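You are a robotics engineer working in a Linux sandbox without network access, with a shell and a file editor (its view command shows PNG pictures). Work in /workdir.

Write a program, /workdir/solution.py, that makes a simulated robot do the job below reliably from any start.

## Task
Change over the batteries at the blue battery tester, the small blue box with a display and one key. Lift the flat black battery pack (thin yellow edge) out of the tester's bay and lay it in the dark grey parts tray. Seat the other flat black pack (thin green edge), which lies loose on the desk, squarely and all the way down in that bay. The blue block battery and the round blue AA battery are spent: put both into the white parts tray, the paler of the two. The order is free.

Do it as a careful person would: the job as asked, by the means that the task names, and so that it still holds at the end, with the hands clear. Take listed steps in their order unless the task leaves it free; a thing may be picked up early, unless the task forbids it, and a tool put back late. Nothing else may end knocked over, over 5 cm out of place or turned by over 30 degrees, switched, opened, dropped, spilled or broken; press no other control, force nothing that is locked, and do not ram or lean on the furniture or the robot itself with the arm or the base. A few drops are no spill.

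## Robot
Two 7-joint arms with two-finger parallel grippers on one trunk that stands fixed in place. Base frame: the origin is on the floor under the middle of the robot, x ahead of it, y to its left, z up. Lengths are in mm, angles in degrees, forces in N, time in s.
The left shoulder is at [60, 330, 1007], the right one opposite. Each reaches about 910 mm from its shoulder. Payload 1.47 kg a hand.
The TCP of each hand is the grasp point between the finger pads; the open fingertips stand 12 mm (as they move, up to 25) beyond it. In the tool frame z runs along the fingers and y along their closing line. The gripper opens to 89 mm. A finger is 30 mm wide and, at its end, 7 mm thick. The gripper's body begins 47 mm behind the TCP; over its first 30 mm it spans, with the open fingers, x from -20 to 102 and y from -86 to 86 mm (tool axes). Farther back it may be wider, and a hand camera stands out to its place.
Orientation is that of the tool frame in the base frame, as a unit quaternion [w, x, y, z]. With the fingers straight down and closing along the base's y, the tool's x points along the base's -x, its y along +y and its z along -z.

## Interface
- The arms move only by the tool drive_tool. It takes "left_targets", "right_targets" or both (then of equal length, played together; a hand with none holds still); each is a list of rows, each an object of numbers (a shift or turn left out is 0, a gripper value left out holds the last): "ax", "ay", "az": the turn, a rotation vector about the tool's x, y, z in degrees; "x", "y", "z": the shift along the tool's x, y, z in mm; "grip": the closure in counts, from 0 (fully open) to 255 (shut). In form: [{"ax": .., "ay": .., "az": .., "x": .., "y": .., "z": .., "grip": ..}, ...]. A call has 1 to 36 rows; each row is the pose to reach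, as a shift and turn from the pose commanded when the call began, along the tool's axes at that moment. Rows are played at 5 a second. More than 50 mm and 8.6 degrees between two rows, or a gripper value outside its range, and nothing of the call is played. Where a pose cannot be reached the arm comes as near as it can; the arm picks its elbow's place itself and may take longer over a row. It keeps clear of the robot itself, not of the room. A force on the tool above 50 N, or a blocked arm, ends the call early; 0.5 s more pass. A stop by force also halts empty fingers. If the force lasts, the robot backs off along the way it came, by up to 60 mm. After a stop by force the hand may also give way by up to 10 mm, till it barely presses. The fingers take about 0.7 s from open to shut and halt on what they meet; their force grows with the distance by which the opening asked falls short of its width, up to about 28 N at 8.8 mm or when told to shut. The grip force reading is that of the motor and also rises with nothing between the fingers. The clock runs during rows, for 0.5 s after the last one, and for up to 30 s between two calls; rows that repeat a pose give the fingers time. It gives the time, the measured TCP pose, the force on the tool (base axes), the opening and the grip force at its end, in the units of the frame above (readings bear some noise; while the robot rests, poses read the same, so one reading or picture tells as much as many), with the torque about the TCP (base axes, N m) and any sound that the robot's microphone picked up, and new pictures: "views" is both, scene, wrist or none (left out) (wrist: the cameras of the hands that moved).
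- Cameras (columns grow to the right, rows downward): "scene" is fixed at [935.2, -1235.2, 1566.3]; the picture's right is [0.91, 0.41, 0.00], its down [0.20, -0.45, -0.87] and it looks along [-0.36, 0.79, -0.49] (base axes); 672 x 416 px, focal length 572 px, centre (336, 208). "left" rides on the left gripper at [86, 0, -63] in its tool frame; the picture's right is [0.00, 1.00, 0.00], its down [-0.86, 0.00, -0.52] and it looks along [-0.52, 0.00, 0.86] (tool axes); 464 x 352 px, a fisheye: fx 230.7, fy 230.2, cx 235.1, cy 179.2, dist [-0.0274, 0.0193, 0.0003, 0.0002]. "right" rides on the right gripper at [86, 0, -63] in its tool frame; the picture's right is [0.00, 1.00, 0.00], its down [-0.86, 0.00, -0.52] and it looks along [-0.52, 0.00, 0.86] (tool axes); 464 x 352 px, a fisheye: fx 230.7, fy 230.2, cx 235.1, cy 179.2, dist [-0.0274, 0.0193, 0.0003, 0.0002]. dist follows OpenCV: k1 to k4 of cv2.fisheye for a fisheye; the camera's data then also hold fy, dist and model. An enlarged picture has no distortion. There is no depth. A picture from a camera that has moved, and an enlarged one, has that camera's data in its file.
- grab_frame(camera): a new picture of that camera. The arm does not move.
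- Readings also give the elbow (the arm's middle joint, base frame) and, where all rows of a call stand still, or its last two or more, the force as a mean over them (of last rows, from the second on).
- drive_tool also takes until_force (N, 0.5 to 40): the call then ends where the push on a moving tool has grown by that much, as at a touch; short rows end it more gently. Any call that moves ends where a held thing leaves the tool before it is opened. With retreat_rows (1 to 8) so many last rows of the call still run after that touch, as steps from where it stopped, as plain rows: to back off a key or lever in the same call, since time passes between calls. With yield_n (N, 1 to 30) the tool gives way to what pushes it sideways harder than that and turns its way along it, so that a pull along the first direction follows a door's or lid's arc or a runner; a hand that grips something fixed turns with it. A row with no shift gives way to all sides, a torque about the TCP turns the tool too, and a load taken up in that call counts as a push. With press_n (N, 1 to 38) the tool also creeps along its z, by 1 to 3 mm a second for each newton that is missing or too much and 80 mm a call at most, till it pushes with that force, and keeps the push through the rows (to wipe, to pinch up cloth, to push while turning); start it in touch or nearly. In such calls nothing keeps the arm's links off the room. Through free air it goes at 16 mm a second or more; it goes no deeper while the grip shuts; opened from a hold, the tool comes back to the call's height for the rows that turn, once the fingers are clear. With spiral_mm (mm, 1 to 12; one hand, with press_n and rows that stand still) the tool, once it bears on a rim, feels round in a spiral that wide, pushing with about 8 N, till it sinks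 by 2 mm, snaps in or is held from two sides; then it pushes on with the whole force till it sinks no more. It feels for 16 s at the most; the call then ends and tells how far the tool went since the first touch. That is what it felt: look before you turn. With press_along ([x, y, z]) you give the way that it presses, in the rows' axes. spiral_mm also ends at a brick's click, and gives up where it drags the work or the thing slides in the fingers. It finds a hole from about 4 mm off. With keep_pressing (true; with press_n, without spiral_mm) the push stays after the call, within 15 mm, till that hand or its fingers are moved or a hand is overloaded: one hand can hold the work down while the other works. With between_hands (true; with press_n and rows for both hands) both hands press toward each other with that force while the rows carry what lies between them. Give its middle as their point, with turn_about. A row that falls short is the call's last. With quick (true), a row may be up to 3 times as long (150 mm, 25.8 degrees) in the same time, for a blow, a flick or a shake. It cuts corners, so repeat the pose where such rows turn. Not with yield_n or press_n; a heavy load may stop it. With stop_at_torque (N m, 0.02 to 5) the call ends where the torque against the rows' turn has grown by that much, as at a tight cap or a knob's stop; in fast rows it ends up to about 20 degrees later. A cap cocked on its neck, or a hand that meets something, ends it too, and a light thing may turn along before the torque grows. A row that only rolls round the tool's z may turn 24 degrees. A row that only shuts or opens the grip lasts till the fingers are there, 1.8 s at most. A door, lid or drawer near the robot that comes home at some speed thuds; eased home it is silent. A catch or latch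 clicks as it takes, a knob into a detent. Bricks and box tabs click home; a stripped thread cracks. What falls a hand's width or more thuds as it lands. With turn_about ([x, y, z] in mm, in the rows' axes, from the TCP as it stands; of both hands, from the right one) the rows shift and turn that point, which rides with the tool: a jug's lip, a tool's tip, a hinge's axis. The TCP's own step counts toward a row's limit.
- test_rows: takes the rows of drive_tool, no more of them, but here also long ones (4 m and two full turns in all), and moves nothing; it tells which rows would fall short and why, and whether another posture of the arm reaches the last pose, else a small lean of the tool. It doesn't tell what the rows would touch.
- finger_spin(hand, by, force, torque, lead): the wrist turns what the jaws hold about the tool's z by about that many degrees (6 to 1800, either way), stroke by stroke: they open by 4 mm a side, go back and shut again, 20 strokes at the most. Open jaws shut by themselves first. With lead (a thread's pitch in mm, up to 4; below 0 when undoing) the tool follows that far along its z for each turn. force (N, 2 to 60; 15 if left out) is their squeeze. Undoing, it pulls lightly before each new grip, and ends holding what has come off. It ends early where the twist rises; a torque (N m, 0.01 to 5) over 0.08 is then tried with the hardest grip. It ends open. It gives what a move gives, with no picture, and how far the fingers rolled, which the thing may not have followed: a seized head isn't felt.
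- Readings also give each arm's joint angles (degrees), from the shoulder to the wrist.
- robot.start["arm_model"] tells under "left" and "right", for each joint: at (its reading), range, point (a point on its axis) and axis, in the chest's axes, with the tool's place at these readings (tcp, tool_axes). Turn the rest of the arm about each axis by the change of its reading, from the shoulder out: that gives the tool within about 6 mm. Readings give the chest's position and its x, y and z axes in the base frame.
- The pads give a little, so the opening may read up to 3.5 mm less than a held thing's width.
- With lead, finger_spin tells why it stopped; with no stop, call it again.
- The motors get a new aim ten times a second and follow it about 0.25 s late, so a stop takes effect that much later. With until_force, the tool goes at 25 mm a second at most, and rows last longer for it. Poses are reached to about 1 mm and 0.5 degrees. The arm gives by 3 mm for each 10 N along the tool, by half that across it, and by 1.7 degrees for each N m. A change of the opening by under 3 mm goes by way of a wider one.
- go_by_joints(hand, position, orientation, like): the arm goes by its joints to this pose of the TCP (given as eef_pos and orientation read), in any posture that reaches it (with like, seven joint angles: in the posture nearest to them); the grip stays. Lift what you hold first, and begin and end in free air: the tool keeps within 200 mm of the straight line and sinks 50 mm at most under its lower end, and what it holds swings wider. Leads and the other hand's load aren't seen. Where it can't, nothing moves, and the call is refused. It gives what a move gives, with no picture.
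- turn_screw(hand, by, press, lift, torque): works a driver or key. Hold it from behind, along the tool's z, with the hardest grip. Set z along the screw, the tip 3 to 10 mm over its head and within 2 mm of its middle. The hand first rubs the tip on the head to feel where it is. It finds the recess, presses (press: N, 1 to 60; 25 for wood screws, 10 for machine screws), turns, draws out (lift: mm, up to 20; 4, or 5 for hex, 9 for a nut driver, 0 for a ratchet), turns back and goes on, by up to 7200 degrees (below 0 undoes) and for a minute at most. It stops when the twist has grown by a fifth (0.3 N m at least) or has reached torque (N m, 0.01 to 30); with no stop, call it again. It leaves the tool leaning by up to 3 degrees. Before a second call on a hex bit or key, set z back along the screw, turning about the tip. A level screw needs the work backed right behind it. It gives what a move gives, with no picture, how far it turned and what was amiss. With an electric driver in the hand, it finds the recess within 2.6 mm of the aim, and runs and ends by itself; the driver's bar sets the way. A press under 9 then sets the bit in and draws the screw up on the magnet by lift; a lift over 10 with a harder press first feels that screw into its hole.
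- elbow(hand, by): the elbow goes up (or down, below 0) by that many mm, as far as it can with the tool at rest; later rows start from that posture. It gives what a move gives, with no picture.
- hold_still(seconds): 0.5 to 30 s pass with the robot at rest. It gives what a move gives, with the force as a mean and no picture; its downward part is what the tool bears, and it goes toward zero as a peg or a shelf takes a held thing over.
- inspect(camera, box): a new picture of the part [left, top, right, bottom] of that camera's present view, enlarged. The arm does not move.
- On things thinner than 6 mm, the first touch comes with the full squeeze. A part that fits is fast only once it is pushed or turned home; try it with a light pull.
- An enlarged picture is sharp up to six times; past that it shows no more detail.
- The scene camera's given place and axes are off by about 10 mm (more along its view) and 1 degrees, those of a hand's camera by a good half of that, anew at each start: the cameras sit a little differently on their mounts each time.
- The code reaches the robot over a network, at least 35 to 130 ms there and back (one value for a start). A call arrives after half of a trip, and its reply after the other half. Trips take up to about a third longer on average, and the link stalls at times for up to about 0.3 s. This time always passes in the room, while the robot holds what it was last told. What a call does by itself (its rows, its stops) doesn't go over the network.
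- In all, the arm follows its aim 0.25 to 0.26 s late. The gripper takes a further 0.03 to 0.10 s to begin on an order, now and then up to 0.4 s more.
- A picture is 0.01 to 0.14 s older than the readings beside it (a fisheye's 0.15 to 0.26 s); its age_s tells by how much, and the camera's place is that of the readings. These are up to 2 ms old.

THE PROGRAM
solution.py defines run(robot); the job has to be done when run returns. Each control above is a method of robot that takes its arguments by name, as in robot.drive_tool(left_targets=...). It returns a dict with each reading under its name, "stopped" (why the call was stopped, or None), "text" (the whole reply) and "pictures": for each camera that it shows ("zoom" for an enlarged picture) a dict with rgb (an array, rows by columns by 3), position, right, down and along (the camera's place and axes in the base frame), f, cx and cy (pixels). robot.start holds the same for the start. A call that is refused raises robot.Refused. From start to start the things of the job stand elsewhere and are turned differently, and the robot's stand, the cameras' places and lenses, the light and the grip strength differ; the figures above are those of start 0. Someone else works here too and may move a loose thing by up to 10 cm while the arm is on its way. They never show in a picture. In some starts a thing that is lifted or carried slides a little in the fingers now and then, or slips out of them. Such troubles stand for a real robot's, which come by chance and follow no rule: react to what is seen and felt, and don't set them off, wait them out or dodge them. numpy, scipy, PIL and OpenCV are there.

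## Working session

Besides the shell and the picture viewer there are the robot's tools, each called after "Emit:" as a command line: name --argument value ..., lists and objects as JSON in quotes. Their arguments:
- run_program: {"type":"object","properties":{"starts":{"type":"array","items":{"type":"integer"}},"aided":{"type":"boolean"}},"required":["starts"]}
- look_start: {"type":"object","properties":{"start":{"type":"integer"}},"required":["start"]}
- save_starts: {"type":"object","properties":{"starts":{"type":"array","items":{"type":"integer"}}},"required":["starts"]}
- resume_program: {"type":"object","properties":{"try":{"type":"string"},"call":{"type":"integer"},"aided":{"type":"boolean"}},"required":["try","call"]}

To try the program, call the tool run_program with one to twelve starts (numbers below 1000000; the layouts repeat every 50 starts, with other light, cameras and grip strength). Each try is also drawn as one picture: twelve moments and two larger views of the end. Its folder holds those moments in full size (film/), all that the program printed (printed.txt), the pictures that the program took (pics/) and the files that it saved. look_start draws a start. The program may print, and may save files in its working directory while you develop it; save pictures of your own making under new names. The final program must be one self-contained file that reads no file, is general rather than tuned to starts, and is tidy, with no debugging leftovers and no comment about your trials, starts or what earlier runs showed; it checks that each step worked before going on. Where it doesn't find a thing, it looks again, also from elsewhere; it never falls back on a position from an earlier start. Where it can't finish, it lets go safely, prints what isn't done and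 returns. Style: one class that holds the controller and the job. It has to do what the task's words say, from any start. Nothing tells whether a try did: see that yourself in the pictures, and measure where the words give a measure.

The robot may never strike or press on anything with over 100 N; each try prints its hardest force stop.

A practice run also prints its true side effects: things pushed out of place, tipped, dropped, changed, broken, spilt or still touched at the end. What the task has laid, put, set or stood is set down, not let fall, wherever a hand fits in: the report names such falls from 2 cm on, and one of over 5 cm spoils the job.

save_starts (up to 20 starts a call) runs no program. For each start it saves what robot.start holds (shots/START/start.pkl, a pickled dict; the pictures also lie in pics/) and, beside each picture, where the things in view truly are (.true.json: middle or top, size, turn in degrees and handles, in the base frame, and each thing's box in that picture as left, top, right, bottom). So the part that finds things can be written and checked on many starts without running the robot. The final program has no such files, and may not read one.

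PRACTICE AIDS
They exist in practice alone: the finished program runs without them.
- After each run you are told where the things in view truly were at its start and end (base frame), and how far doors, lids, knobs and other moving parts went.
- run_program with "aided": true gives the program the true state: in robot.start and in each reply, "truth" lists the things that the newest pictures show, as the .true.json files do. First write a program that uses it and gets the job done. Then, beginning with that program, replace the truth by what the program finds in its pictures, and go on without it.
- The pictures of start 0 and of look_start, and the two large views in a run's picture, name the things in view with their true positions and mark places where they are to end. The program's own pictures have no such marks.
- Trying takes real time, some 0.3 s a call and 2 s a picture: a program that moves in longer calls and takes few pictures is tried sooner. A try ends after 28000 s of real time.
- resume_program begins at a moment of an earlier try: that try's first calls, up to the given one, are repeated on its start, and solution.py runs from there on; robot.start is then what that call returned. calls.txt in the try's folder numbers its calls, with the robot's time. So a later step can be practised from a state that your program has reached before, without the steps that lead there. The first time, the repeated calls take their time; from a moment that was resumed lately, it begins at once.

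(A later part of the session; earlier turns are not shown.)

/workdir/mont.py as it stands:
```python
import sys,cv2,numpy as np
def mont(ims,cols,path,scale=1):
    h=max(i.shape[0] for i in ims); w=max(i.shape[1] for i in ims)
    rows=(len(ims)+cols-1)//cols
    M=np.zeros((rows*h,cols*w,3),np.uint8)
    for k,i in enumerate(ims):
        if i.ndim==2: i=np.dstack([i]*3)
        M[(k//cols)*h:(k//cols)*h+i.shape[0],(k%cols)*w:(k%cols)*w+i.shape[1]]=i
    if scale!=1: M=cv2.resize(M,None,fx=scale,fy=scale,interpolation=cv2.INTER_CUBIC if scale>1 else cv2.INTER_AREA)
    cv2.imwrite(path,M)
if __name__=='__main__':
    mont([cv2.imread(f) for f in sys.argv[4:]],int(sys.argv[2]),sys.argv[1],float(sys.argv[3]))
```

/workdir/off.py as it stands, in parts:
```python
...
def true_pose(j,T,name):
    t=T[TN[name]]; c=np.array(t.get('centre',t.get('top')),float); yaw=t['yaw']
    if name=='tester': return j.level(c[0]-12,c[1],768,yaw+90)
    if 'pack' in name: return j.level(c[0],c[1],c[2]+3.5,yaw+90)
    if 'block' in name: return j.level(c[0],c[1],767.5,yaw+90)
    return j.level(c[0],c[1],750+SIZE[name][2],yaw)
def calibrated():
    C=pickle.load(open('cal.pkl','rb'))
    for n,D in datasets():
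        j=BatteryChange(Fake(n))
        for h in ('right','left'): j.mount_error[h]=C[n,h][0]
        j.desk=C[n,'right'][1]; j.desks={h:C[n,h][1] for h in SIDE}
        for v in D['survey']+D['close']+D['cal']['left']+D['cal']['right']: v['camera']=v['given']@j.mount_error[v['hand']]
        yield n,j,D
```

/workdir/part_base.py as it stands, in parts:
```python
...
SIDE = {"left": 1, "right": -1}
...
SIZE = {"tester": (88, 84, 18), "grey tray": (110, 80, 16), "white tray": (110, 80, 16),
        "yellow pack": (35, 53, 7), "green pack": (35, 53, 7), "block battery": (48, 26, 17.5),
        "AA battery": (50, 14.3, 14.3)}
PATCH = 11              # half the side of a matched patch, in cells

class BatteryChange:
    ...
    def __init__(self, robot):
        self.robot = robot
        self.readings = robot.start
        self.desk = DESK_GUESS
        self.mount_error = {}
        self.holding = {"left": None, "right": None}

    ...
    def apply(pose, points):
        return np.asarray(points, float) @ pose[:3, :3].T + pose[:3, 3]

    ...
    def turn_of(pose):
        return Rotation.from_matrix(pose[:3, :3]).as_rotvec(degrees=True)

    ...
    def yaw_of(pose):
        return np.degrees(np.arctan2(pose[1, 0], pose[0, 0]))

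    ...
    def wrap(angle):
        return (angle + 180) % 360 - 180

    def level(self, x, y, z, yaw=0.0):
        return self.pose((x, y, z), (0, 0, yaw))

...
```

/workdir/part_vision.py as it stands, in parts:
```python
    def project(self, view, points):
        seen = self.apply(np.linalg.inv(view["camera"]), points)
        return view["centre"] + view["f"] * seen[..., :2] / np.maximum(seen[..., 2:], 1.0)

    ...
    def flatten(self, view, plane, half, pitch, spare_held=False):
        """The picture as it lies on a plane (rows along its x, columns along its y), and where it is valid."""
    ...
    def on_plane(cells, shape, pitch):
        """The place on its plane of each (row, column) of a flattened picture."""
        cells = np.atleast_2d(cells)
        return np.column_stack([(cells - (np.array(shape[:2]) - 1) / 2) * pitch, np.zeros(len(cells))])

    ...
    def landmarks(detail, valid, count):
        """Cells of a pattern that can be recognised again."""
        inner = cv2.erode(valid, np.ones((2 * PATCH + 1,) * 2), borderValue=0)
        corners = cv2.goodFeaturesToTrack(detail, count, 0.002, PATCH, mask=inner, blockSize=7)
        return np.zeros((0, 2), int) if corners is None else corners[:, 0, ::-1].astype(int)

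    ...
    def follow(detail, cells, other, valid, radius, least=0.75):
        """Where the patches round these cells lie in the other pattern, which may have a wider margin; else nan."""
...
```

View /workdir/v/a.png

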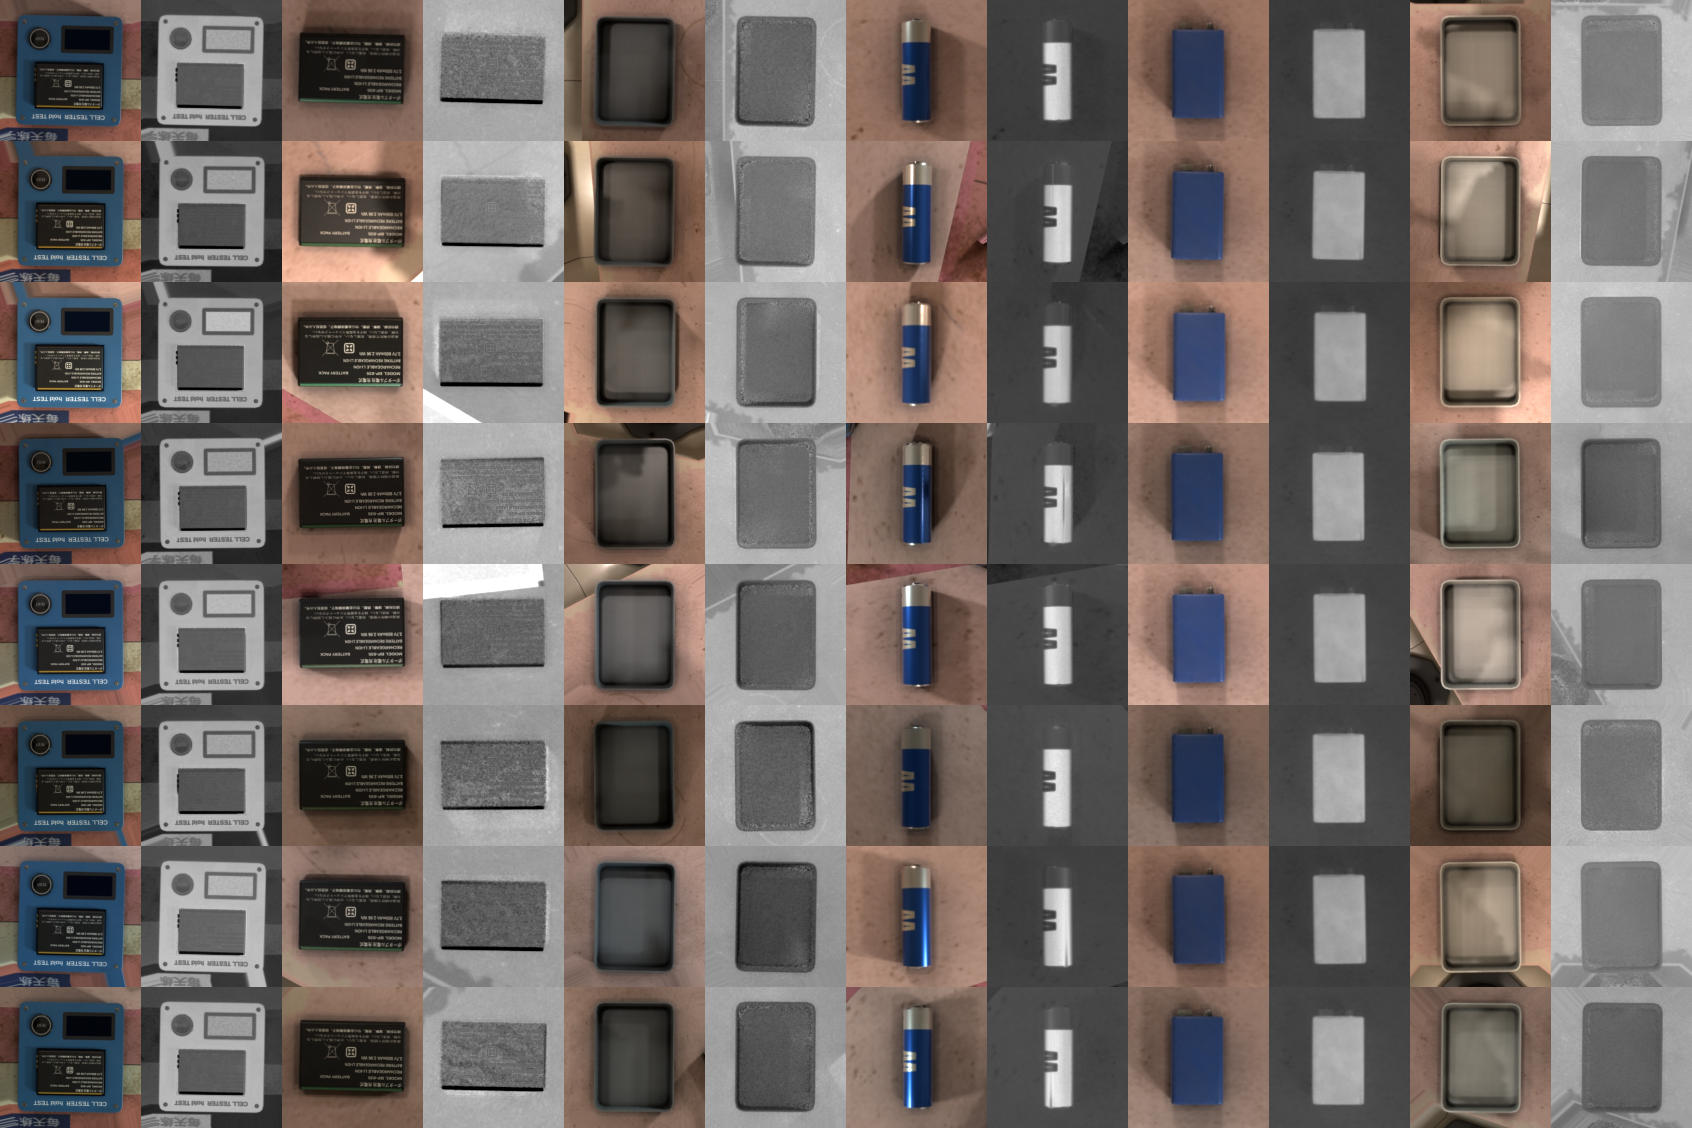

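```bash
cd /workdir; cat > t.py <<'E'
from off import *
names=['tester','green pack','grey tray','AA battery','block battery','white tray']
def feat(f): L=np.log(f+6); return np.stack([L[...,0]-L[...,1],L[...,2]-L[...,0],L.mean(-1)],-1)
for n,j,D in calibrated():
    ref={}
    for h in SIDE:
        f,ok=j.flatten(D['cal'][h][2],j.level(600,140*SIDE[h],750),(70,110),2); ref[h]=np.median(feat(f)[ok>0],axis=0)
    o=f'{n:3d} ref {ref["right"][:2]} {ref["left"][:2]}'
    for name,v in zip(names,D['close'][0::2]):
        if name=='tester': continue
        P=true_pose(j,v['truth'],name); a,b,_=SIZE[name]
        f,ok=j.flatten(v,P,(a/2+10,b/2+10),1); F=feat(f)
        ring=np.ones(ok.shape,bool); ring[7:-7,7:-7]=0; ins=np.zeros(ok.shape,bool); ins[12:-12,12:-12]=1
        r=np.median(F[ring],0); i=np.median(F[ins],0); R=ref[v['hand']]
        if 'batt' in name: o+=f' |{name[:2]} b {r[1]-R[1]:.2f} {i[1]-R[1]:.2f}'
        else: o+=f' |{name[:5]} r {r[0]-R[0]:.2f} {i[0]-R[0]:.2f} l {i[2]-r[2]:.1f}'
    print(o)
E
python3 t.py
```

```text
103 ref [ 0.23 -0.35] [ 0.26 -0.41] |green r -0.01 -0.16 l -1.0 |grey  r 0.01 -0.18 l -0.4 |AA b 0.03 1.16 |bl b 0.01 1.00 |white r 0.01 -0.15 l 0.1
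 65 ref [ 0.27 -0.45] [ 0.25 -0.38] |green r -0.01 -0.17 l -0.8 |grey  r -0.01 -0.18 l -0.5 |AA b 0.07 1.25 |bl b 0.02 1.01 |white r 0.00 -0.15 l 0.1
106 ref [ 0.22 -0.33] [ 0.23 -0.32] |green r 0.01 -0.14 l -0.9 |grey  r 0.01 -0.18 l -0.4 |AA b 0.01 1.25 |bl b 0.00 0.97 |white r 0.03 -0.13 l 0.1
113 ref [ 0.24 -0.39] [ 0.25 -0.39] |green r -0.02 -0.17 l -1.2 |grey  r 0.01 -0.18 l -0.5 |AA b 0.03 1.06 |bl b 0.02 0.98 |white r 0.02 -0.13 l 0.1
131 ref [ 0.25 -0.41] [ 0.2  -0.32] |green r -0.01 -0.15 l -1.2 |grey  r -0.01 -0.19 l -0.3 |AA b 0.04 1.08 |bl b -0.00 0.98 |white r -0.00 -0.16 l 0.0
149 ref [ 0.22 -0.31] [ 0.23 -0.33] |green r -0.01 -0.17 l -1.0 |grey  r 0.00 -0.19 l -0.4 |AA b 0.01 1.22 |bl b 0.02 0.99 |white r 0.00 -0.15 l 0.1
 72 ref [ 0.24 -0.33] [ 0.29 -0.43] |green r 0.01 -0.14 l -1.0 |grey  r 0.01 -0.18 l -0.4 |AA b 0.03 1.02 |bl b 0.02 1.02 |white r 0.03 -0.14 l 0.3
 80 ref [ 0.27 -0.46] [ 0.25 -0.41] |green r -0.00 -0.13 l -1.2 |grey  r 0.03 -0.15 l -0.5 |AA b 0.06 1.07 |bl b 0.03 0.99 |white r -0.01 -0.17 l 0.0
 88 ref [ 0.24 -0.42] [ 0.21 -0.35] |green r -0.04 -0.19 l -1.1 |grey  r -0.00 -0.21 l -0.4 |AA b 0.12 1.27 |bl b 0.07 1.08 |white r 0.03 -0.13 l 0.1
 91 ref [ 0.16 -0.22] [ 0.25 -0.39] |green r 0.03 -0.13 l -1.0 |grey  r 0.01 -0.19 l -0.4 |AA b 0.05 1.19 |bl b 0.01 0.97 |white r 0.02 -0.14 l 0.1
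 96 ref [ 0.21 -0.33] [ 0.24 -0.35] |green r -0.00 -0.15 l -1.1 |grey  r -0.01 -0.20 l -0.5 |AA b 0.07 1.07 |bl b 0.01 1.01 |white r 0.02 -0.14 l 0.1
 98 ref [ 0.2  -0.34] [ 0.2  -0.31] |green r 0.01 -0.14 l -1.1 |grey  r -0.00 -0.20 l -0.5 |AA b 0.07 1.20 |bl b 0.02 1.02 |white r -0.01 -0.16 l 0.1
```

```bash
cd /workdir; cat > part_find.py <<'E'

    # ---------------------------------------------------------------- finding things by their outline

    @staticmethod
    def tints(rgb):
        """Redness, blueness and lightness, as logarithms."""
        red, green, blue = np.moveaxis(np.log(rgb + 6), -1, 0)
        return np.stack([red - green, blue - red, (red + green + blue) / 3], -1)

    def colour_maps(self, view, plane, half, pitch):
        """Maps on a plane, from 0 to 1, of how blue it is and how grey beside the pink desk; nan where hidden."""
        rgb, valid = self.flatten(view, plane, half, pitch)
        redness, blueness, lightness = np.moveaxis(self.tints(rgb) - self.desk_tint[view["hand"]], -1, 0)
        blue = np.clip((blueness - 0.3) / 0.5, 0, 1)
        grey = np.clip((-0.02 - redness) / 0.12, 0, 1) * np.clip((1.0 - blueness) / 0.3, 0, 1)
        _, blobs, boxes, _ = cv2.connectedComponentsWithStats((blue > 0.3).astype(np.uint8))
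        small = boxes[:, 2:4].max(axis=1) * pitch < 85
        small[0] = True
        maps = {"blue": blue, "small blue": blue * small[blobs], "grey": grey, "lightness": lightness}
        return {key: np.where(valid > 0, values, np.nan).astype(np.float32) for key, values in maps.items()}

    @staticmethod
    def sample(values, points, places, pitch):
        """The values at points (of a thing) with the thing at each of the places (x, y, yaw); 0 is the map's middle."""
        cos, sin = np.cos(np.radians(places[:, 2:])), np.sin(np.radians(places[:, 2:]))
        rows = (places[:, :1] + cos * points[..., 0] - sin * points[..., 1]) / pitch + (values.shape[0] - 1) / 2
        columns = (places[:, 1:2] + sin * points[..., 0] + cos * points[..., 1]) / pitch + (values.shape[1] - 1) / 2
        return cv2.remap(values, columns.astype(np.float32), rows.astype(np.float32), cv2.INTER_LINEAR,
                         borderValue=float("nan"))

    def likeness(self, maps, pitch, name, places, eye, gaps):
        """How well the outline of a thing fits at each place, up to 1. The eye is where the camera stands."""
        colour, length, width, shift, wall, marks = OUTLINE[name]
        turn = np.radians(places[:, 2])
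        offset = eye[:2] - places[:, :2]
        to_eye = np.column_stack([offset[:, 0] * np.cos(turn) + offset[:, 1] * np.sin(turn),
                                  offset[:, 1] * np.cos(turn) - offset[:, 0] * np.sin(turn)])[:, None]
        spread = np.linspace(-0.38, 0.38, 2 * len(gaps) + 2)[:, None]
        contrasts, shares = [], []
        for normal in np.array([(1, 0), (-1, 0), (0, 1), (0, -1)]):
            edge = (shift, 0) + (normal / 2 + spread * normal[::-1]) * (length, width)
            facing = ((to_eye - edge) @ normal > 0)[..., None]
            edge = edge + facing * (to_eye - edge) * wall / (wall + eye[2])
            steps = np.hstack([self.sample(maps[colour], edge - gap * normal, places, pitch)
                               - self.sample(maps[colour], edge + gap * normal, places, pitch) for gap in gaps])
            shares.append(np.isfinite(steps).mean(axis=1))
            contrasts.append(np.nan_to_num(steps).mean(axis=1))
        contrasts, shares = np.array(contrasts), np.array(shares)
        seen = shares.sum(axis=0)
        score = contrasts.sum(axis=0) / np.maximum(seen, 2.0)
        weakest = np.where(shares > 0.3, contrasts / np.maximum(shares, 0.3), 1).min(axis=0)
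        score = 0.75 * score + 0.25 * np.minimum(weakest, score)
        for mark_colour, wanted, weight, points in marks:
            wrong = np.abs(self.sample(maps[mark_colour], np.array(points, float), places, pitch) - wanted)
            score -= weight * np.nan_to_num(wrong, nan=0.3).mean(axis=1)
        return score

    def outlines(self, view, name, centre, reach, floor=None):
        """The best fits of a thing's outline within reach of the centre, as (score, pose), the best first."""
        _, length, width, _, wall, marks = OUTLINE[name]
        top = (self.desk if floor is None else floor) + SIZE[name][2]
        plane = self.level(centre[0], centre[1], top if wall else top - SIZE[name][2] / 2)
        pitch, stride = (1.0 if reach > 130 else 0.5), min(width / 5, 8.0)
        maps = self.colour_maps(view, plane, reach + length / 2 + 15, pitch)
        eye = view["camera"][:3, 3] - plane[:3, 3]
        steps = np.arange(-reach, reach + 1, stride)
        spots = np.stack(np.meshgrid(steps, steps), -1).reshape(-1, 2)
        cover = cv2.blur(np.nan_to_num(maps[OUTLINE[name][0]], nan=0.3), (int(width / pitch),) * 2)
        spots = spots[self.sample(cover, spots[None], np.zeros((1, 3)), pitch)[0] > 0.35] if len(spots) < 32000 else spots
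        if not len(spots):
            return []
        yaws = np.arange(0, 360 if name in ("tester", "AA battery") else 180, 10.0)
        places = [np.column_stack([spots, np.full(len(spots), yaw)]) for yaw in yaws]
        scores = np.concatenate([self.likeness(maps, pitch, name, some, eye, (stride,)) for some in places])
        places = np.vstack(places)
        around = np.stack(np.meshgrid(*[np.arange(-2, 3.0)] * 3), -1).reshape(-1, 3) * (stride / 2, stride / 2, 4)
        fits = []
        while len(fits) < 4 and scores.max() > 0.3:
            place = places[scores.argmax()]
            scores[np.linalg.norm(places[:, :2] - place[:2], axis=1) < 0.8 * width] = 0
            for scale in (1, 0.5, 0.5, 0.25, 0.12, 0.06):
                tried = place + around * scale
                fit = self.likeness(maps, pitch, name, tried, eye, (0.8, 2.0, 4.0))
                place = tried[fit > fit.max() - 0.002].mean(axis=0)
            score = self.likeness(maps, pitch, name, place[None], eye, (2.5, 4.0))[0]
            if self.shade_fits(maps, pitch, name, place):
                fits.append((score, self.level(centre[0] + place[0], centre[1] + place[1], top, place[2])))
            else:
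                fits.append((0.0, None))
        return sorted((fit for fit in fits if fit[0] > LEAST_LIKENESS), key=lambda fit: -fit[0])

    def shade_fits(self, maps, pitch, name, place):
        """Whether the thing there is as light, beside its surroundings, as the named one is."""
        if name not in SHADE:
            return True
        half = np.array(SIZE[name][:2]) / 2
        grid = np.stack(np.meshgrid(*[np.linspace(-1, 1, 9)] * 2), -1).reshape(-1, 2)
        border = grid[np.abs(grid).max(axis=1) == 1]
        inside, outside = (self.sample(maps["lightness"], points, place[None], pitch)[0]
                           for points in (grid * (half - 8), border * (half + 14)))
        if np.isnan(inside).all() or np.isnan(outside).all():
            return False
        darkest, lightest = SHADE[name]
        return darkest < np.nanpercentile(inside, 70) - np.nanmedian(outside) < lightest

    # ---------------------------------------------------------------- finding things by their print

    def learn(self, name, view, pose, half, pitch, blank=None):
        """Keeps the print on a flat face, but for a blank (middle x, half length, half width), to know it again."""
        rgb, valid = self.flatten(view, pose, half + 4, pitch)
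        x, y, _ = self.on_plane(np.argwhere(valid >= 0), valid.shape, pitch).T.reshape(3, *valid.shape)
        valid = valid * (np.abs(x) < half[0]) * (np.abs(y) < half[1])
        if blank:
            valid = valid * ((np.abs(x - blank[0]) > blank[1]) | (np.abs(y) > blank[2]))
        detail = self.detail(rgb)
        self.prints[name] = {"half": half + 4, "pitch": pitch, "detail": detail,
                             "cells": self.landmarks(detail, valid, 90), "keys": self.keys(detail, valid, pitch)}

    def keys(self, detail, valid, pitch):
        """Places and descriptions of a pattern's features that are known again at any turn."""
        grey = np.clip(128 + 45 * detail, 0, 255).astype(np.uint8)
        points, descriptions = cv2.SIFT_create(4000, contrastThreshold=0.02).detectAndCompute(grey, valid)
        cells = np.array([point.pt[::-1] for point in points]).reshape(-1, 2)
        return self.on_plane(cells, detail.shape, pitch)[:, :2], descriptions

    def recognise(self, view, name, centre, reach):
        """The poses of all faces with this print within reach of the centre."""
        known = self.prints[name]
        plane, pitch = self.level(*centre), max(known["pitch"], 0.25)
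        rgb, valid = self.flatten(view, plane, reach + known["half"].max(), pitch)
        places, descriptions = self.keys(self.detail(rgb), valid, pitch)
        if len(places) < 10:
            return []
        pairs = cv2.BFMatcher().knnMatch(descriptions, known["keys"][1], k=2)
        pairs = np.array([(best.trainIdx, best.queryIdx) for best, next_best in pairs
                          if best.distance < 0.8 * next_best.distance]).reshape(-1, 2)
        poses = []
        for _ in range(3):
            if len(pairs) < 6:
                break
            fit, used = cv2.estimateAffinePartial2D(known["keys"][0][pairs[:, 0]], places[pairs[:, 1]],
                                                    ransacReprojThreshold=1.5, maxIters=5000)
            if fit is None or used.sum() < 6:
                break
            pairs = pairs[used[:, 0] == 0]
            scale, eye = np.hypot(*fit[:, 0]), view["camera"][:3, 3]
            if 0.75 < scale < 1.3:
                middle = eye + (self.apply(plane, (*fit[:, 2], 0)) - eye) / scale
                poses.append(self.track(view, name, self.level(*middle, self.yaw_of(fit))))
        return [pose for pose in poses if pose is not None]

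    def track(self, view, name, pose, level=False, spare_held=False):
        """The exact pose of a printed face that lies within 5 mm of this pose, or None; level keeps its plane."""
        known = self.prints[name]
        pitch, free = known["pitch"], [0, 1, 5] if level else list(range(6))
        marks = self.on_plane(known["cells"], known["detail"].shape, pitch)

        def moved(change):
            full = np.zeros(6)
            full[free] = change
            return pose @ self.pose(full[:3], full[3:])

        for radius in (5.0, 2.0, 1.0):
            rgb, valid = self.flatten(view, pose, known["half"] + 6, pitch, spare_held)
            found = self.follow(known["detail"], known["cells"], self.detail(rgb), valid, int(radius / pitch), 0.65)
            good = np.isfinite(found[:, 0])
            if good.sum() < 10:
                return None
            pixels = self.project(view, self.apply(pose, self.on_plane(found[good], valid.shape, pitch)))
            size = np.linalg.norm(pose[:3, 3] - view["camera"][:3, 3]) / view["f"]
            fit = least_squares(
                lambda change: np.r_[size * (self.project(view, self.apply(moved(change), marks[good])) - pixels).ravel(),
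                                     0.005 * change], np.zeros(len(free)), loss="cauchy", f_scale=radius / 6)
            pose = moved(fit.x)
        misses = np.linalg.norm(fit.fun[:-len(free)].reshape(-1, 2), axis=1)
        return pose if (misses < 0.25).sum() >= max(10, 0.5 * len(misses)) else None

    def pack_name(self, view, pose):
        """Which pack lies there, by the colour of its stripe."""
        rgb, valid = self.flatten(view, pose @ self.pose((STRIPE_X, 0, 0)), (1.0, 20.0), 0.5, spare_held=True)
        redness = self.tints(rgb)[..., 0][valid > 0] - self.desk_tint[view["hand"]][0]
        return "green pack" if len(redness) and np.median(redness) < -0.2 else "yellow pack"
E
python3 - <<'E'
s=open('/workdir/part_base.py').read()
s=s.replace('''PATCH = 11 ''','''BAY_X, BAY_DEPTH = 12.0, 4.0    # the bay's middle lies this far from the tester's, away from display and key
STRIPE_X = 15.3                 # a pack's coloured stripe runs along its edge on this side

# What a thing looks like from above: the colour, length, width and middle (x) of its outline, the height of the
# walls that add to it, and marks (colour, how much of it, weight, points).
TRAY_OUTLINE = ("grey", 110, 80, 0, 16, [])
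PACK_OUTLINE = ("grey", 35, 53, 0, 7, [("grey", 1, 0.5, [(0, 0), (0, 14), (0, -14)])])
OUTLINE = {
    "tester": ("blue", 88, 84, 0, 15, [("blue", 0, 0.5, [(x, y) for x in (-1, 12, 25) for y in (-20, 0, 20)]),
                                       ("blue", 1, 0.3, [(-10, -20), (-10, 0), (-10, 20), (-26, -8), (32.5, 0)])]),
    "grey tray": TRAY_OUTLINE, "white tray": TRAY_OUTLINE, "yellow pack": PACK_OUTLINE, "green pack": PACK_OUTLINE,
    "block battery": ("small blue", 44.5, 26, 0, 17.5, [("small blue", 1, 0.5, [(0, 0), (12, 0), (-12, 0)])]),
    "AA battery": ("small blue", 39, 14.3, 5, 0, [("grey", 1, 0.15, [(-20, 0), (-20, 3), (-20, -3)])])}
SHADE = {"grey tray": (-1.5, -0.12), "white tray": (-0.12, 1.0), "yellow pack": (-3, -0.2), "green pack": (-3, -0.2)}
LEAST_LIKENESS = 0.5
PATCH = 11 ''')
s=s.replace("        self.mount_error = {}\n","        self.mount_error, self.desk_tint, self.prints = {}, {}, {}\n")
open('/workdir/part_base.py','w').write(s)
s=open('/workdir/off.py').read()
s=s.replace("        yield n,j,D","""        for h in SIDE:
            f,ok=j.flatten(D['cal'][h][2],j.level(600,140*SIDE[h],750),(70,110),2); j.desk_tint[h]=np.median(j.tints(f)[ok>0],axis=0)
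        yield n,j,D""")
s+='''
def err(j,P,Q,name):
    d=np.linalg.inv(Q)@P; y=j.yaw_of(d)
    if name not in('tester','AA battery'): y=(y+90)%180-90
    return np.r_[d[:2,3],y]
'''
open('/workdir/off.py','w').write(s)
E
cat > t.py <<'E'
from off import *
names=['tester','green pack','grey tray','AA battery','block battery','white tray']
E={n:[] for n in names}
for n,j,D in calibrated():
    o=f'{n:3d}'; t=time.time()
    for name in names:
        Q=true_pose(j,D['survey'][0]['truth'],name); F=[]
        for v,y in zip(D['survey'],(0,-330,330)): F+=j.outlines(v,name,(640,y),240)
        good=[s for s,P in F if np.linalg.norm(P[:2,3]-Q[:2,3])<9]; bad=[(round(float(s),2),*P[:2,3].round().astype(int).tolist()) for s,P in F if np.linalg.norm(P[:2,3]-Q[:2,3])>=9]
        o+=f' |{name[:5]} {max(good+[0]):.2f} {max(bad) if bad else ""}'
    print(o,round(time.time()-t,1))
    for k,v in enumerate(D['close']):
        name=names[k//2]; Q=true_pose(j,v['truth'],name); j.desk=j.desks[v['hand']]
        F=j.outlines(v,name,Q[:2,3]+(5,-8),100 if k%2==0 else 20)
        E[name].append(np.r_[F[0][0],err(j,F[0][1],Q,name)] if F else np.full(4,99))
for name in names:
    e=np.array(E[name]); print(name,'score',e[:,0].min().round(2),'mean',e[:,1:].mean(0),'max wide',np.abs(e[::2,1:]).max(0),'near',np.abs(e[1::2,1:]).max(0))
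E
python3 t.py
```

```text
103 |teste 0.89  |green 0.75 (0.68, 787, -108) |grey  0.81  |AA ba 0.93  |block 0.92  |white 0.82  1.6
 65 |teste 0.86  |green 0.61 (0.62, 838, -105) |grey  0.76  |AA ba 0.85 (0.74, 761, 6) |block 0.90  |white 0.81  1.5
106 |teste 0.88  |green 0.64 (0.58, 733, -104) |grey  0.81  |AA ba 0.83 (0.69, 610, -26) |block 0.94  |white 0.78  1.4
113 |teste 0.91  |green 0.74 (0.72, 788, -105) |grey  0.98  |AA ba 0.90 (0.78, 658, -14) |block 0.91  |white 0.86  1.5
131 |teste 0.83  |green 0.75 (0.67, 789, -48) |grey  0.55  |AA ba 0.91 (0.8, 693, 32) |block 0.94  |white 0.95 (0.56, 878, -103) 1.4
149 |teste 0.91  |green 0.91 (0.71, 790, -103) |grey  0.69  |AA ba 0.95  |block 0.93  |white 0.95  1.5
 72 |teste 0.88  |green 0.73 (0.71, 839, -104) |grey  0.91  |AA ba 0.88 (0.74, 711, -15) |block 0.89  |white 0.86  1.3
 80 |teste 0.92  |green 0.67 (0.72, 789, -156) |grey  0.96  |AA ba 0.91 (0.77, 675, -69) |block 0.96  |white 0.90  1.4
 88 |teste 0.79  |green 0.68 (0.84, 841, -51) |grey  0.90  |AA ba 0.92 (0.71, 722, 117) |block 0.98  |white 0.80  1.3
 91 |teste 0.92  |green 0.00 (0.62, 734, -158) |grey  0.99  |AA ba 0.89  |block 0.91  |white 0.71 (0.89, 873, -209) 1.4
 96 |teste 0.81  |green 0.87 (0.71, 842, -51) |grey  0.97  |AA ba 0.93 (0.84, 749, 152) |block 0.92  |white 0.94 (0.55, 881, -121) 1.4
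 98 |teste 0.83  |green 0.75 (0.66, 838, -159) |grey  0.99  |AA ba 0.93  |block 0.90  |white 0.78  1.5
tester score 0.51 mean [ 0.87 -0.21 -7.83] max wide [1.24 1.52 1.38] near [ 21.     1.62 179.62]
green pack score 0.67 mean [ 0.45 -0.54 -0.19] max wide [2.58 1.81 5.68] near [2.04 1.63 3.56]
grey tray score 0.63 mean [ 0.5   0.09 -0.28] max wide [1.19 1.09 1.24] near [1.26 1.18 1.24]
AA battery score 0.85 mean [0.83 0.11 0.32] max wide [1.37 0.7  1.66] near [1.34 0.58 1.62]
block battery score 1.0 mean [ 2.01 -0.01  0.22] max wide [2.5  0.66 1.5 ] near [2.39 0.54 1.48]
white tray score 0.61 mean [-0.    0.02  0.06] max wide [0.44 0.76 0.92] near [0.48 0.65 1.  ]
```

```bash
cd /workdir; cat > t2.py <<'E'
from off import *
ims=[]
for n,j,D in calibrated():
    if n in (91,65):
        v=D['survey'][1 if n==91 else 0]; P=j.level(640,-330 if n==91 else 0,757)
        f,ok=j.flatten(v,P,260,1.1); m=j.colour_maps(v,P,260,1.1)
        ims+=[np.clip(f*1.5,0,255).astype(np.uint8)[...,::-1],(np.nan_to_num(m['grey'],nan=.5)*255).astype(np.uint8)]
    v=D['close'][1]; Q=true_pose(j,v['truth'],'tester'); F=j.outlines(v,'tester',Q[:2,3]+(5,-8),20)
    if F[0][0]<.8: print(n,[(round(s,2),err(j,P,Q,'tester')) for s,P in F]); ims+=[v['rgb'][...,::-1]]
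mont(ims,3,'v/a.png',1)
E
python3 t2.py
```

```text
72 [(np.float64(0.51), array([  21.  ,   -0.24, -179.62]))]
91 [(np.float64(0.78), array([ 0.  ,  0.6 , -1.68]))]
```

View /workdir/v/a.png

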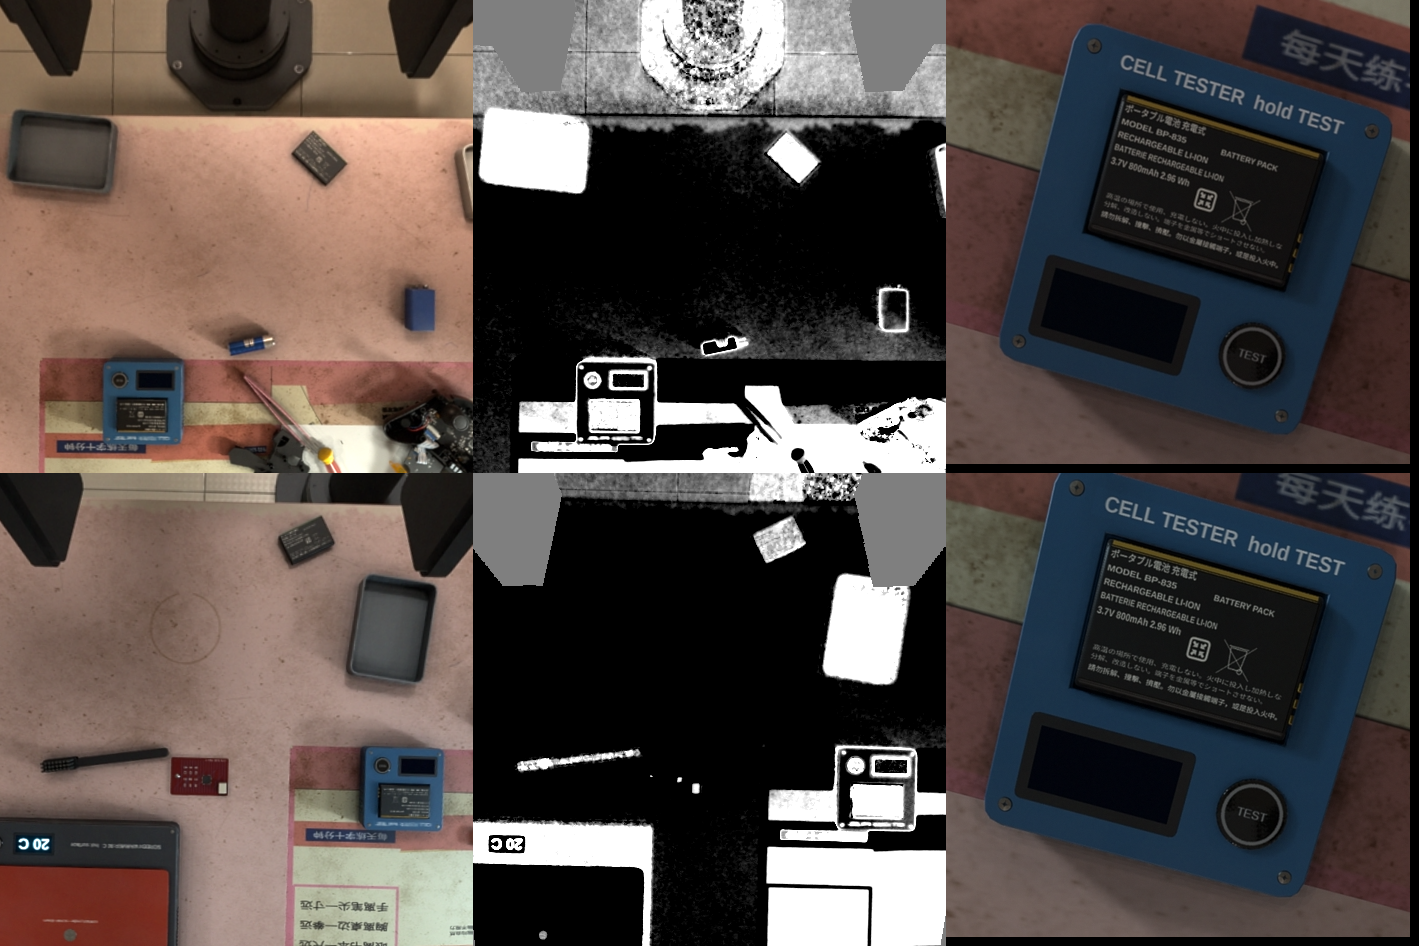

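```bash
cd /workdir; python3 - <<'E'
s=open('part_find.py').read()
a=s.index('    def colour_maps'); b=s.index('    @staticmethod\n    def sample')
s=s[:a]+'''    def colour_maps(self, view, plane, half, pitch):
        """Maps on a plane, from 0 to 1, of how blue, grey or black it is beside the pink desk; nan where hidden."""
        rgb, valid = self.flatten(view, plane, half, pitch)
        redness, blueness, lightness = np.moveaxis(self.tints(rgb) - self.desk_tint[view["hand"]], -1, 0)
        bare = (valid > 0) & (np.abs(redness) < 0.06) & (np.abs(blueness) < 0.15)
        if bare.mean() > 0.1:
            redness = redness - np.median(redness[bare])
        not_blue = np.clip((0.9 - blueness) / 0.3, 0, 1)
        blue = np.clip((blueness - 0.3) / 0.5, 0, 1)
        grey = np.clip((-0.02 - redness) / 0.11, 0, 1) * not_blue
        shade = np.clip(128 + 40 * lightness, 0, 255).astype(np.uint8)
        darkness = (cv2.medianBlur(shade, int(50 / pitch) * 2 + 1) - 128.0) / 40 - lightness
        black = np.clip((darkness - 0.3) / 0.3, 0, 1) * np.clip((0.02 - redness) / 0.06, 0, 1) * not_blue
        _, blobs, boxes, _ = cv2.connectedComponentsWithStats((blue > 0.3).astype(np.uint8))
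        small = boxes[:, 2:4].max(axis=1) * pitch < 85
        small[0] = True
        maps = {"blue": blue, "small blue": blue * small[blobs], "grey": grey, "black": black, "lightness": lightness}
        return {key: np.where(valid > 0, values, np.nan).astype(np.float32) for key, values in maps.items()}

'''+s[b:]
a=s.index('    def outlines'); b=s.index('    def shade_fits')
s=s[:a]+'''    def outlines(self, view, name, centre, reach):
        """The fits of a thing's outline within reach of the centre, as (score, pose), the best first."""
        colour, length, width, _, wall, _ = OUTLINE[name]
        top = self.desk + SIZE[name][2]
        plane = self.level(centre[0], centre[1], top if wall else top - SIZE[name][2] / 2)
        pitch, stride = (1.0 if reach > 60 else 0.5), min(width / 5, 5.0)
        maps = self.colour_maps(view, plane, reach + length / 2 + 25, pitch)
        eye = view["camera"][:3, 3] - plane[:3, 3]
        cover = cv2.blur(np.nan_to_num(maps[colour], nan=0.3), (int(width / pitch),) * 2)
        cells = np.argwhere(cover > 0.35)
        spots = self.on_plane(cells[(cells % round(stride / pitch) == 0).all(axis=1)], cover.shape, pitch)[:, :2]
        spots = spots[np.abs(spots).max(axis=1) <= reach]
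        if not len(spots):
            return []
        period = 360 if name in ("tester", "AA battery") else 180
        places = [np.column_stack([spots, np.full(len(spots), yaw)]) for yaw in range(0, period, 10)]
        scores = np.concatenate([self.likeness(maps, pitch, name, some, eye, (stride,)) for some in places])
        places = np.vstack(places)
        around = np.stack(np.meshgrid(*[np.arange(-2, 3.0)] * 3), -1).reshape(-1, 3) * (stride / 2, stride / 2, 4)
        fits = []
        for _ in range(10):
            if scores.max() < 0.3:
                break
            place = places[scores.argmax()]
            turned = np.abs(self.wrap((places[:, 2] - place[2]) * 360 / period)) * period / 360
            scores[(np.linalg.norm(places[:, :2] - place[:2], axis=1) < 0.6 * width) & (turned < 35)] = 0
            for scale in (1, 0.5, 0.5, 0.25, 0.12, 0.06):
                tried = place + around * scale
                fit = self.likeness(maps, pitch, name, tried, eye, (0.8, 2.0, 4.0))
                place = tried[fit > fit.max() - 0.002].mean(axis=0)
            score = self.likeness(maps, pitch, name, place[None], eye, (2.5, 4.0))[0]
            if score > LEAST_LIKENESS and self.shade_fits(maps, pitch, name, place):
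                fits.append((score, self.level(centre[0] + place[0], centre[1] + place[1], top, place[2])))
        fits.sort(key=lambda fit: -fit[0])
        return [fit for rank, fit in enumerate(fits)
                if all(self.apart(fit[1], better) > width for _, better in fits[:rank])]

'''+s[b:]
open('part_find.py','w').write(s)
s=open('part_base.py').read()
s=s.replace('''TRAY_OUTLINE = ("grey", 110, 80, 0, 16, [])
PACK_OUTLINE = ("grey", 35, 53, 0, 7, [("grey", 1, 0.5, [(0, 0), (0, 14), (0, -14)])])''','''TRAY_OUTLINE = ("grey", 110, 80, 0, 16, [("grey", 0, 0.4, [(x, y) for x in (-66, -30, 30, 66) for y in (-51, -20, 20, 51)
                                                           if abs(x) > 60 or abs(y) > 50])])
PACK_OUTLINE = ("black", 35, 53, 0, 7, [("black", 1, 0.3, [(x, y) for x in (-8, 0, 8) for y in (-16, 0, 16)])])''')
s=s.replace(', "yellow pack": (-3, -0.2), "green pack": (-3, -0.2)}','}')
s=s.replace('''"block battery": ("small blue", 44.5, 26, 0,''','''"block battery": ("small blue", 44.5, 26, 0,''')
s=s.replace('''    def level(self''','''    @staticmethod
    def apart(first, second):
        """The distance between two poses along the desk."""
        return np.linalg.norm(first[:2, 3] - second[:2, 3])

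    def level(self''')
open('part_base.py','w').write(s)
E
python3 t.py
```

```text
103 |teste 0.89  |green 0.83  |grey  0.73  |AA ba 0.93  |block 0.91  |white 0.69  2.2
 65 |teste 0.85  |green 0.61 (0.5, 838, -106) |grey  0.71  |AA ba 0.85  |block 0.90  |white 0.64  2.2
106 |teste 0.88  |green 0.94  |grey  0.72  |AA ba 0.83  |block 0.94  |white 0.97  2.2
113 |teste 0.91  |green 0.86 (0.71, 786, -106) |grey  0.98  |AA ba 0.91  |block 0.91  |white 0.89  2.6
131 |teste 0.83  |green 0.83 (0.68, 786, -50) |grey  0.00  |AA ba 0.91  |block 0.96  |white 0.82  2.3
149 |teste 0.91  |green 0.79 (0.65, 788, -104) |grey  0.59  |AA ba 0.95  |block 0.93  |white 0.86  2.4
 72 |teste 0.88  |green 0.86  |grey  0.86  |AA ba 0.88  |block 0.88  |white 0.93  2.2
 80 |teste 0.92  |green 0.71 (0.55, 787, -156) |grey  0.97  |AA ba 0.91  |block 0.96  |white 0.92  2.5
 88 |teste 0.79  |green 0.81 (0.65, 840, -52) |grey  0.92  |AA ba 0.92  |block 0.98  |white 0.91  2.1
 91 |teste 0.92  |green 0.77 (0.67, 732, -159) |grey  0.93  |AA ba 0.90  |block 0.88  |white 0.54 (0.69, 873, -209) 2.6
 96 |teste 0.81  |green 0.79 (0.51, 840, -52) |grey  0.98  |AA ba 0.93  |block 0.92  |white 0.98  2.2
 98 |teste 0.83  |green 0.86 (0.54, 838, -160) |grey  0.99  |AA ba 0.94  |block 0.90  |white 0.72  2.3
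tester score 0.76 mean [-0.08 -0.22 -0.4 ] max wide [1.38 1.58 1.5 ] near [1.38 1.64 1.66]
green pack score 0.67 mean [-0.43 -0.34 -0.58] max wide [1.63 1.61 4.21] near [1.64 1.23 2.03]
grey tray score 0.51 mean [4.66 4.2  3.88] max wide [99. 99. 99.] near [1.37 1.07 1.76]
AA battery score 0.86 mean [0.83 0.12 0.24] max wide [1.33 0.72 1.41] near [1.35 0.57 1.59]
block battery score 0.99 mean [ 2.03 -0.01  0.22] max wide [2.48 0.74 1.47] near [2.38 0.53 1.6 ]
white tray score 0.74 mean [8.21 8.23 8.27] max wide [99. 99. 99.] near [99. 99. 99.]
```

```bash
cd /workdir; cat > t3.py <<'E'
from off import *
ims=[]
for n,j,D in calibrated():
    v=D['close'][1]; Q=true_pose(j,v['truth'],'tester'); T=j.outlines(v,'tester',Q[:2,3]+(5,-8),20)[0][1]
    t=time.time()
    j.learn('tester',v,T,np.array([43,41.]),.25,(BAY_X,21,30))
    Y=T@j.pose((BAY_X,0,3))
    j.learn('pack',v,Y,np.array([17,25.5]),.2)
    o=f'{n} T{err(j,T,Q,"tester")} n={len(j.prints["tester"]["cells"])},{len(j.prints["pack"]["cells"])},{len(j.prints["pack"]["keys"][0])} {j.pack_name(v,Y)[0]}'
    for k in (2,3):
        v=D['close'][k]; G=true_pose(j,v['truth'],'green pack')
        F=j.recognise(v,'pack',G[:3,3]+(5,5,0),100 if k==2 else 20)
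        F=[P for P in F if j.apart(P,G)<20]
        if F: d=np.linalg.inv(G)@F[0]; o+=f' | {d[:3,3]}{j.turn_of(d)} {j.pack_name(v,F[0])[0]}'
        else: o+=' | none'
    for v in [D['close'][0],D['cal']['right'][1]]:
        F=j.recognise(v,'tester',T[:3,3]+(5,5,0),30)
        if F: d=np.linalg.inv(T)@F[0]; o+=f' | T{np.linalg.norm(d[:2,3]):.2f},{d[2,3]:.2f}'
        else: o+=' | none'
    print(o,round(time.time()-t,1))
    if n in(103,96,91):
      for k in('tester','pack'):
        p=j.prints[k]; im=np.dstack([np.clip(128+45*p['detail'],0,255).astype(np.uint8)]*3)
        for r,c in p['cells']: cv2.circle(im,(int(c),int(r)),2,(0,0,255),-1)
        ims.append(im)
mont(ims,4,'v/a.png',1)
E
python3 t3.py
```

```text
103 T[ 0.05 -1.08 -1.12] n=53,90,676 y | [-0.91 -0.35  0.97][ 0.29 -0.5  -1.44] g | [-1.17 -0.42  1.27][-0.2  -0.14 -1.42] g | T0.17,-0.09 | T2.02,-0.23 1.0
65 T[-0.25  0.1  -0.62] n=50,90,652 y | [ 0.31 -0.28  1.12][ 0.81  0.08 -1.03] g | [ 0.17 -0.16  1.47][-0.06 -0.47 -0.95] g | T0.31,-0.20 | none 0.8
106 T[ 0.23 -1.22  0.  ] n=60,90,529 y | none | [1.24 0.07 1.06][-0.1  -0.46 -0.31] y | T0.30,-0.36 | T0.09,-0.42 1.0
113 T[ 0.12 -0.85 -0.36] n=42,88,812 y | [-0.27 -0.89  1.18][ 0.31  1.19 -0.24] g | [-0.45 -1.08  1.12][-0.05 -0.09 -0.26] g | T0.18,0.13 | T0.55,-0.38 0.9
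131 T[-0.25  0.76  0.16] n=50,90,914 y | [-0.68 -0.41  2.11][ 0.11 -1.63  0.53] g | [-0.45 -0.6   2.07][-0.04 -0.05  0.55] g | T0.10,0.23 | T0.85,-0.68 1.1
149 T[0.52 0.09 0.09] n=45,89,767 y | [-1.08 -0.54  0.83][0.63 2.35 0.51] g | [-1.   -0.27  1.17][-0.11 -0.07  0.48] y | T0.26,-0.09 | T0.75,-0.26 1.0
72 T[-1.38 -0.39 -0.01] n=52,90,664 y | [-0.65 -1.34 -0.3 ][ 1.24 -1.91  0.53] g | [-0.53 -1.55 -0.25][-0.02 -0.38  0.49] y | T0.36,-0.39 | T1.70,-0.71 0.9
80 T[ 0.8  -0.03 -0.02] n=48,90,772 y | [ 0.09 -1.04  1.02][ 0.5  -0.5   0.15] g | [-0.07 -0.93  0.99][ 0.07 -0.16  0.17] g | T0.28,-0.19 | T0.63,-0.25 0.9
88 T[ 0.25  0.01 -0.2 ] n=49,87,796 y | [-0.69 -0.65  1.57][-1.1   2.11 -0.13] g | [-0.43 -0.28  1.9 ][-0.1  -0.02 -0.1 ] y | T0.27,-0.19 | none 0.9
91 T[ 0.08  0.62 -1.66] n=44,89,714 y | [-0.92 -0.38  1.04][ 0.21  2.81 -1.21] g | [-0.63 -0.28  1.05][-0.    0.17 -1.26] y | T0.25,-0.60 | T1.06,-0.06 0.8
96 T[-0.1  -1.64  0.36] n=47,90,665 y | [-0.63 -1.1   0.8 ][ 0.25 -1.18  0.26] g | [-0.92 -1.21  1.12][-0.15 -0.14  0.26] g | T0.26,-0.29 | T3.37,0.83 0.8
98 T[-0.4   0.35 -1.18] n=46,90,790 y | [-0.92  0.22  1.08][ 0.43 -1.29 -1.37] g | [-0.98 -0.13  1.24][ 0.1  -0.14 -1.38] y | T0.17,-0.04 | none 0.9
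```

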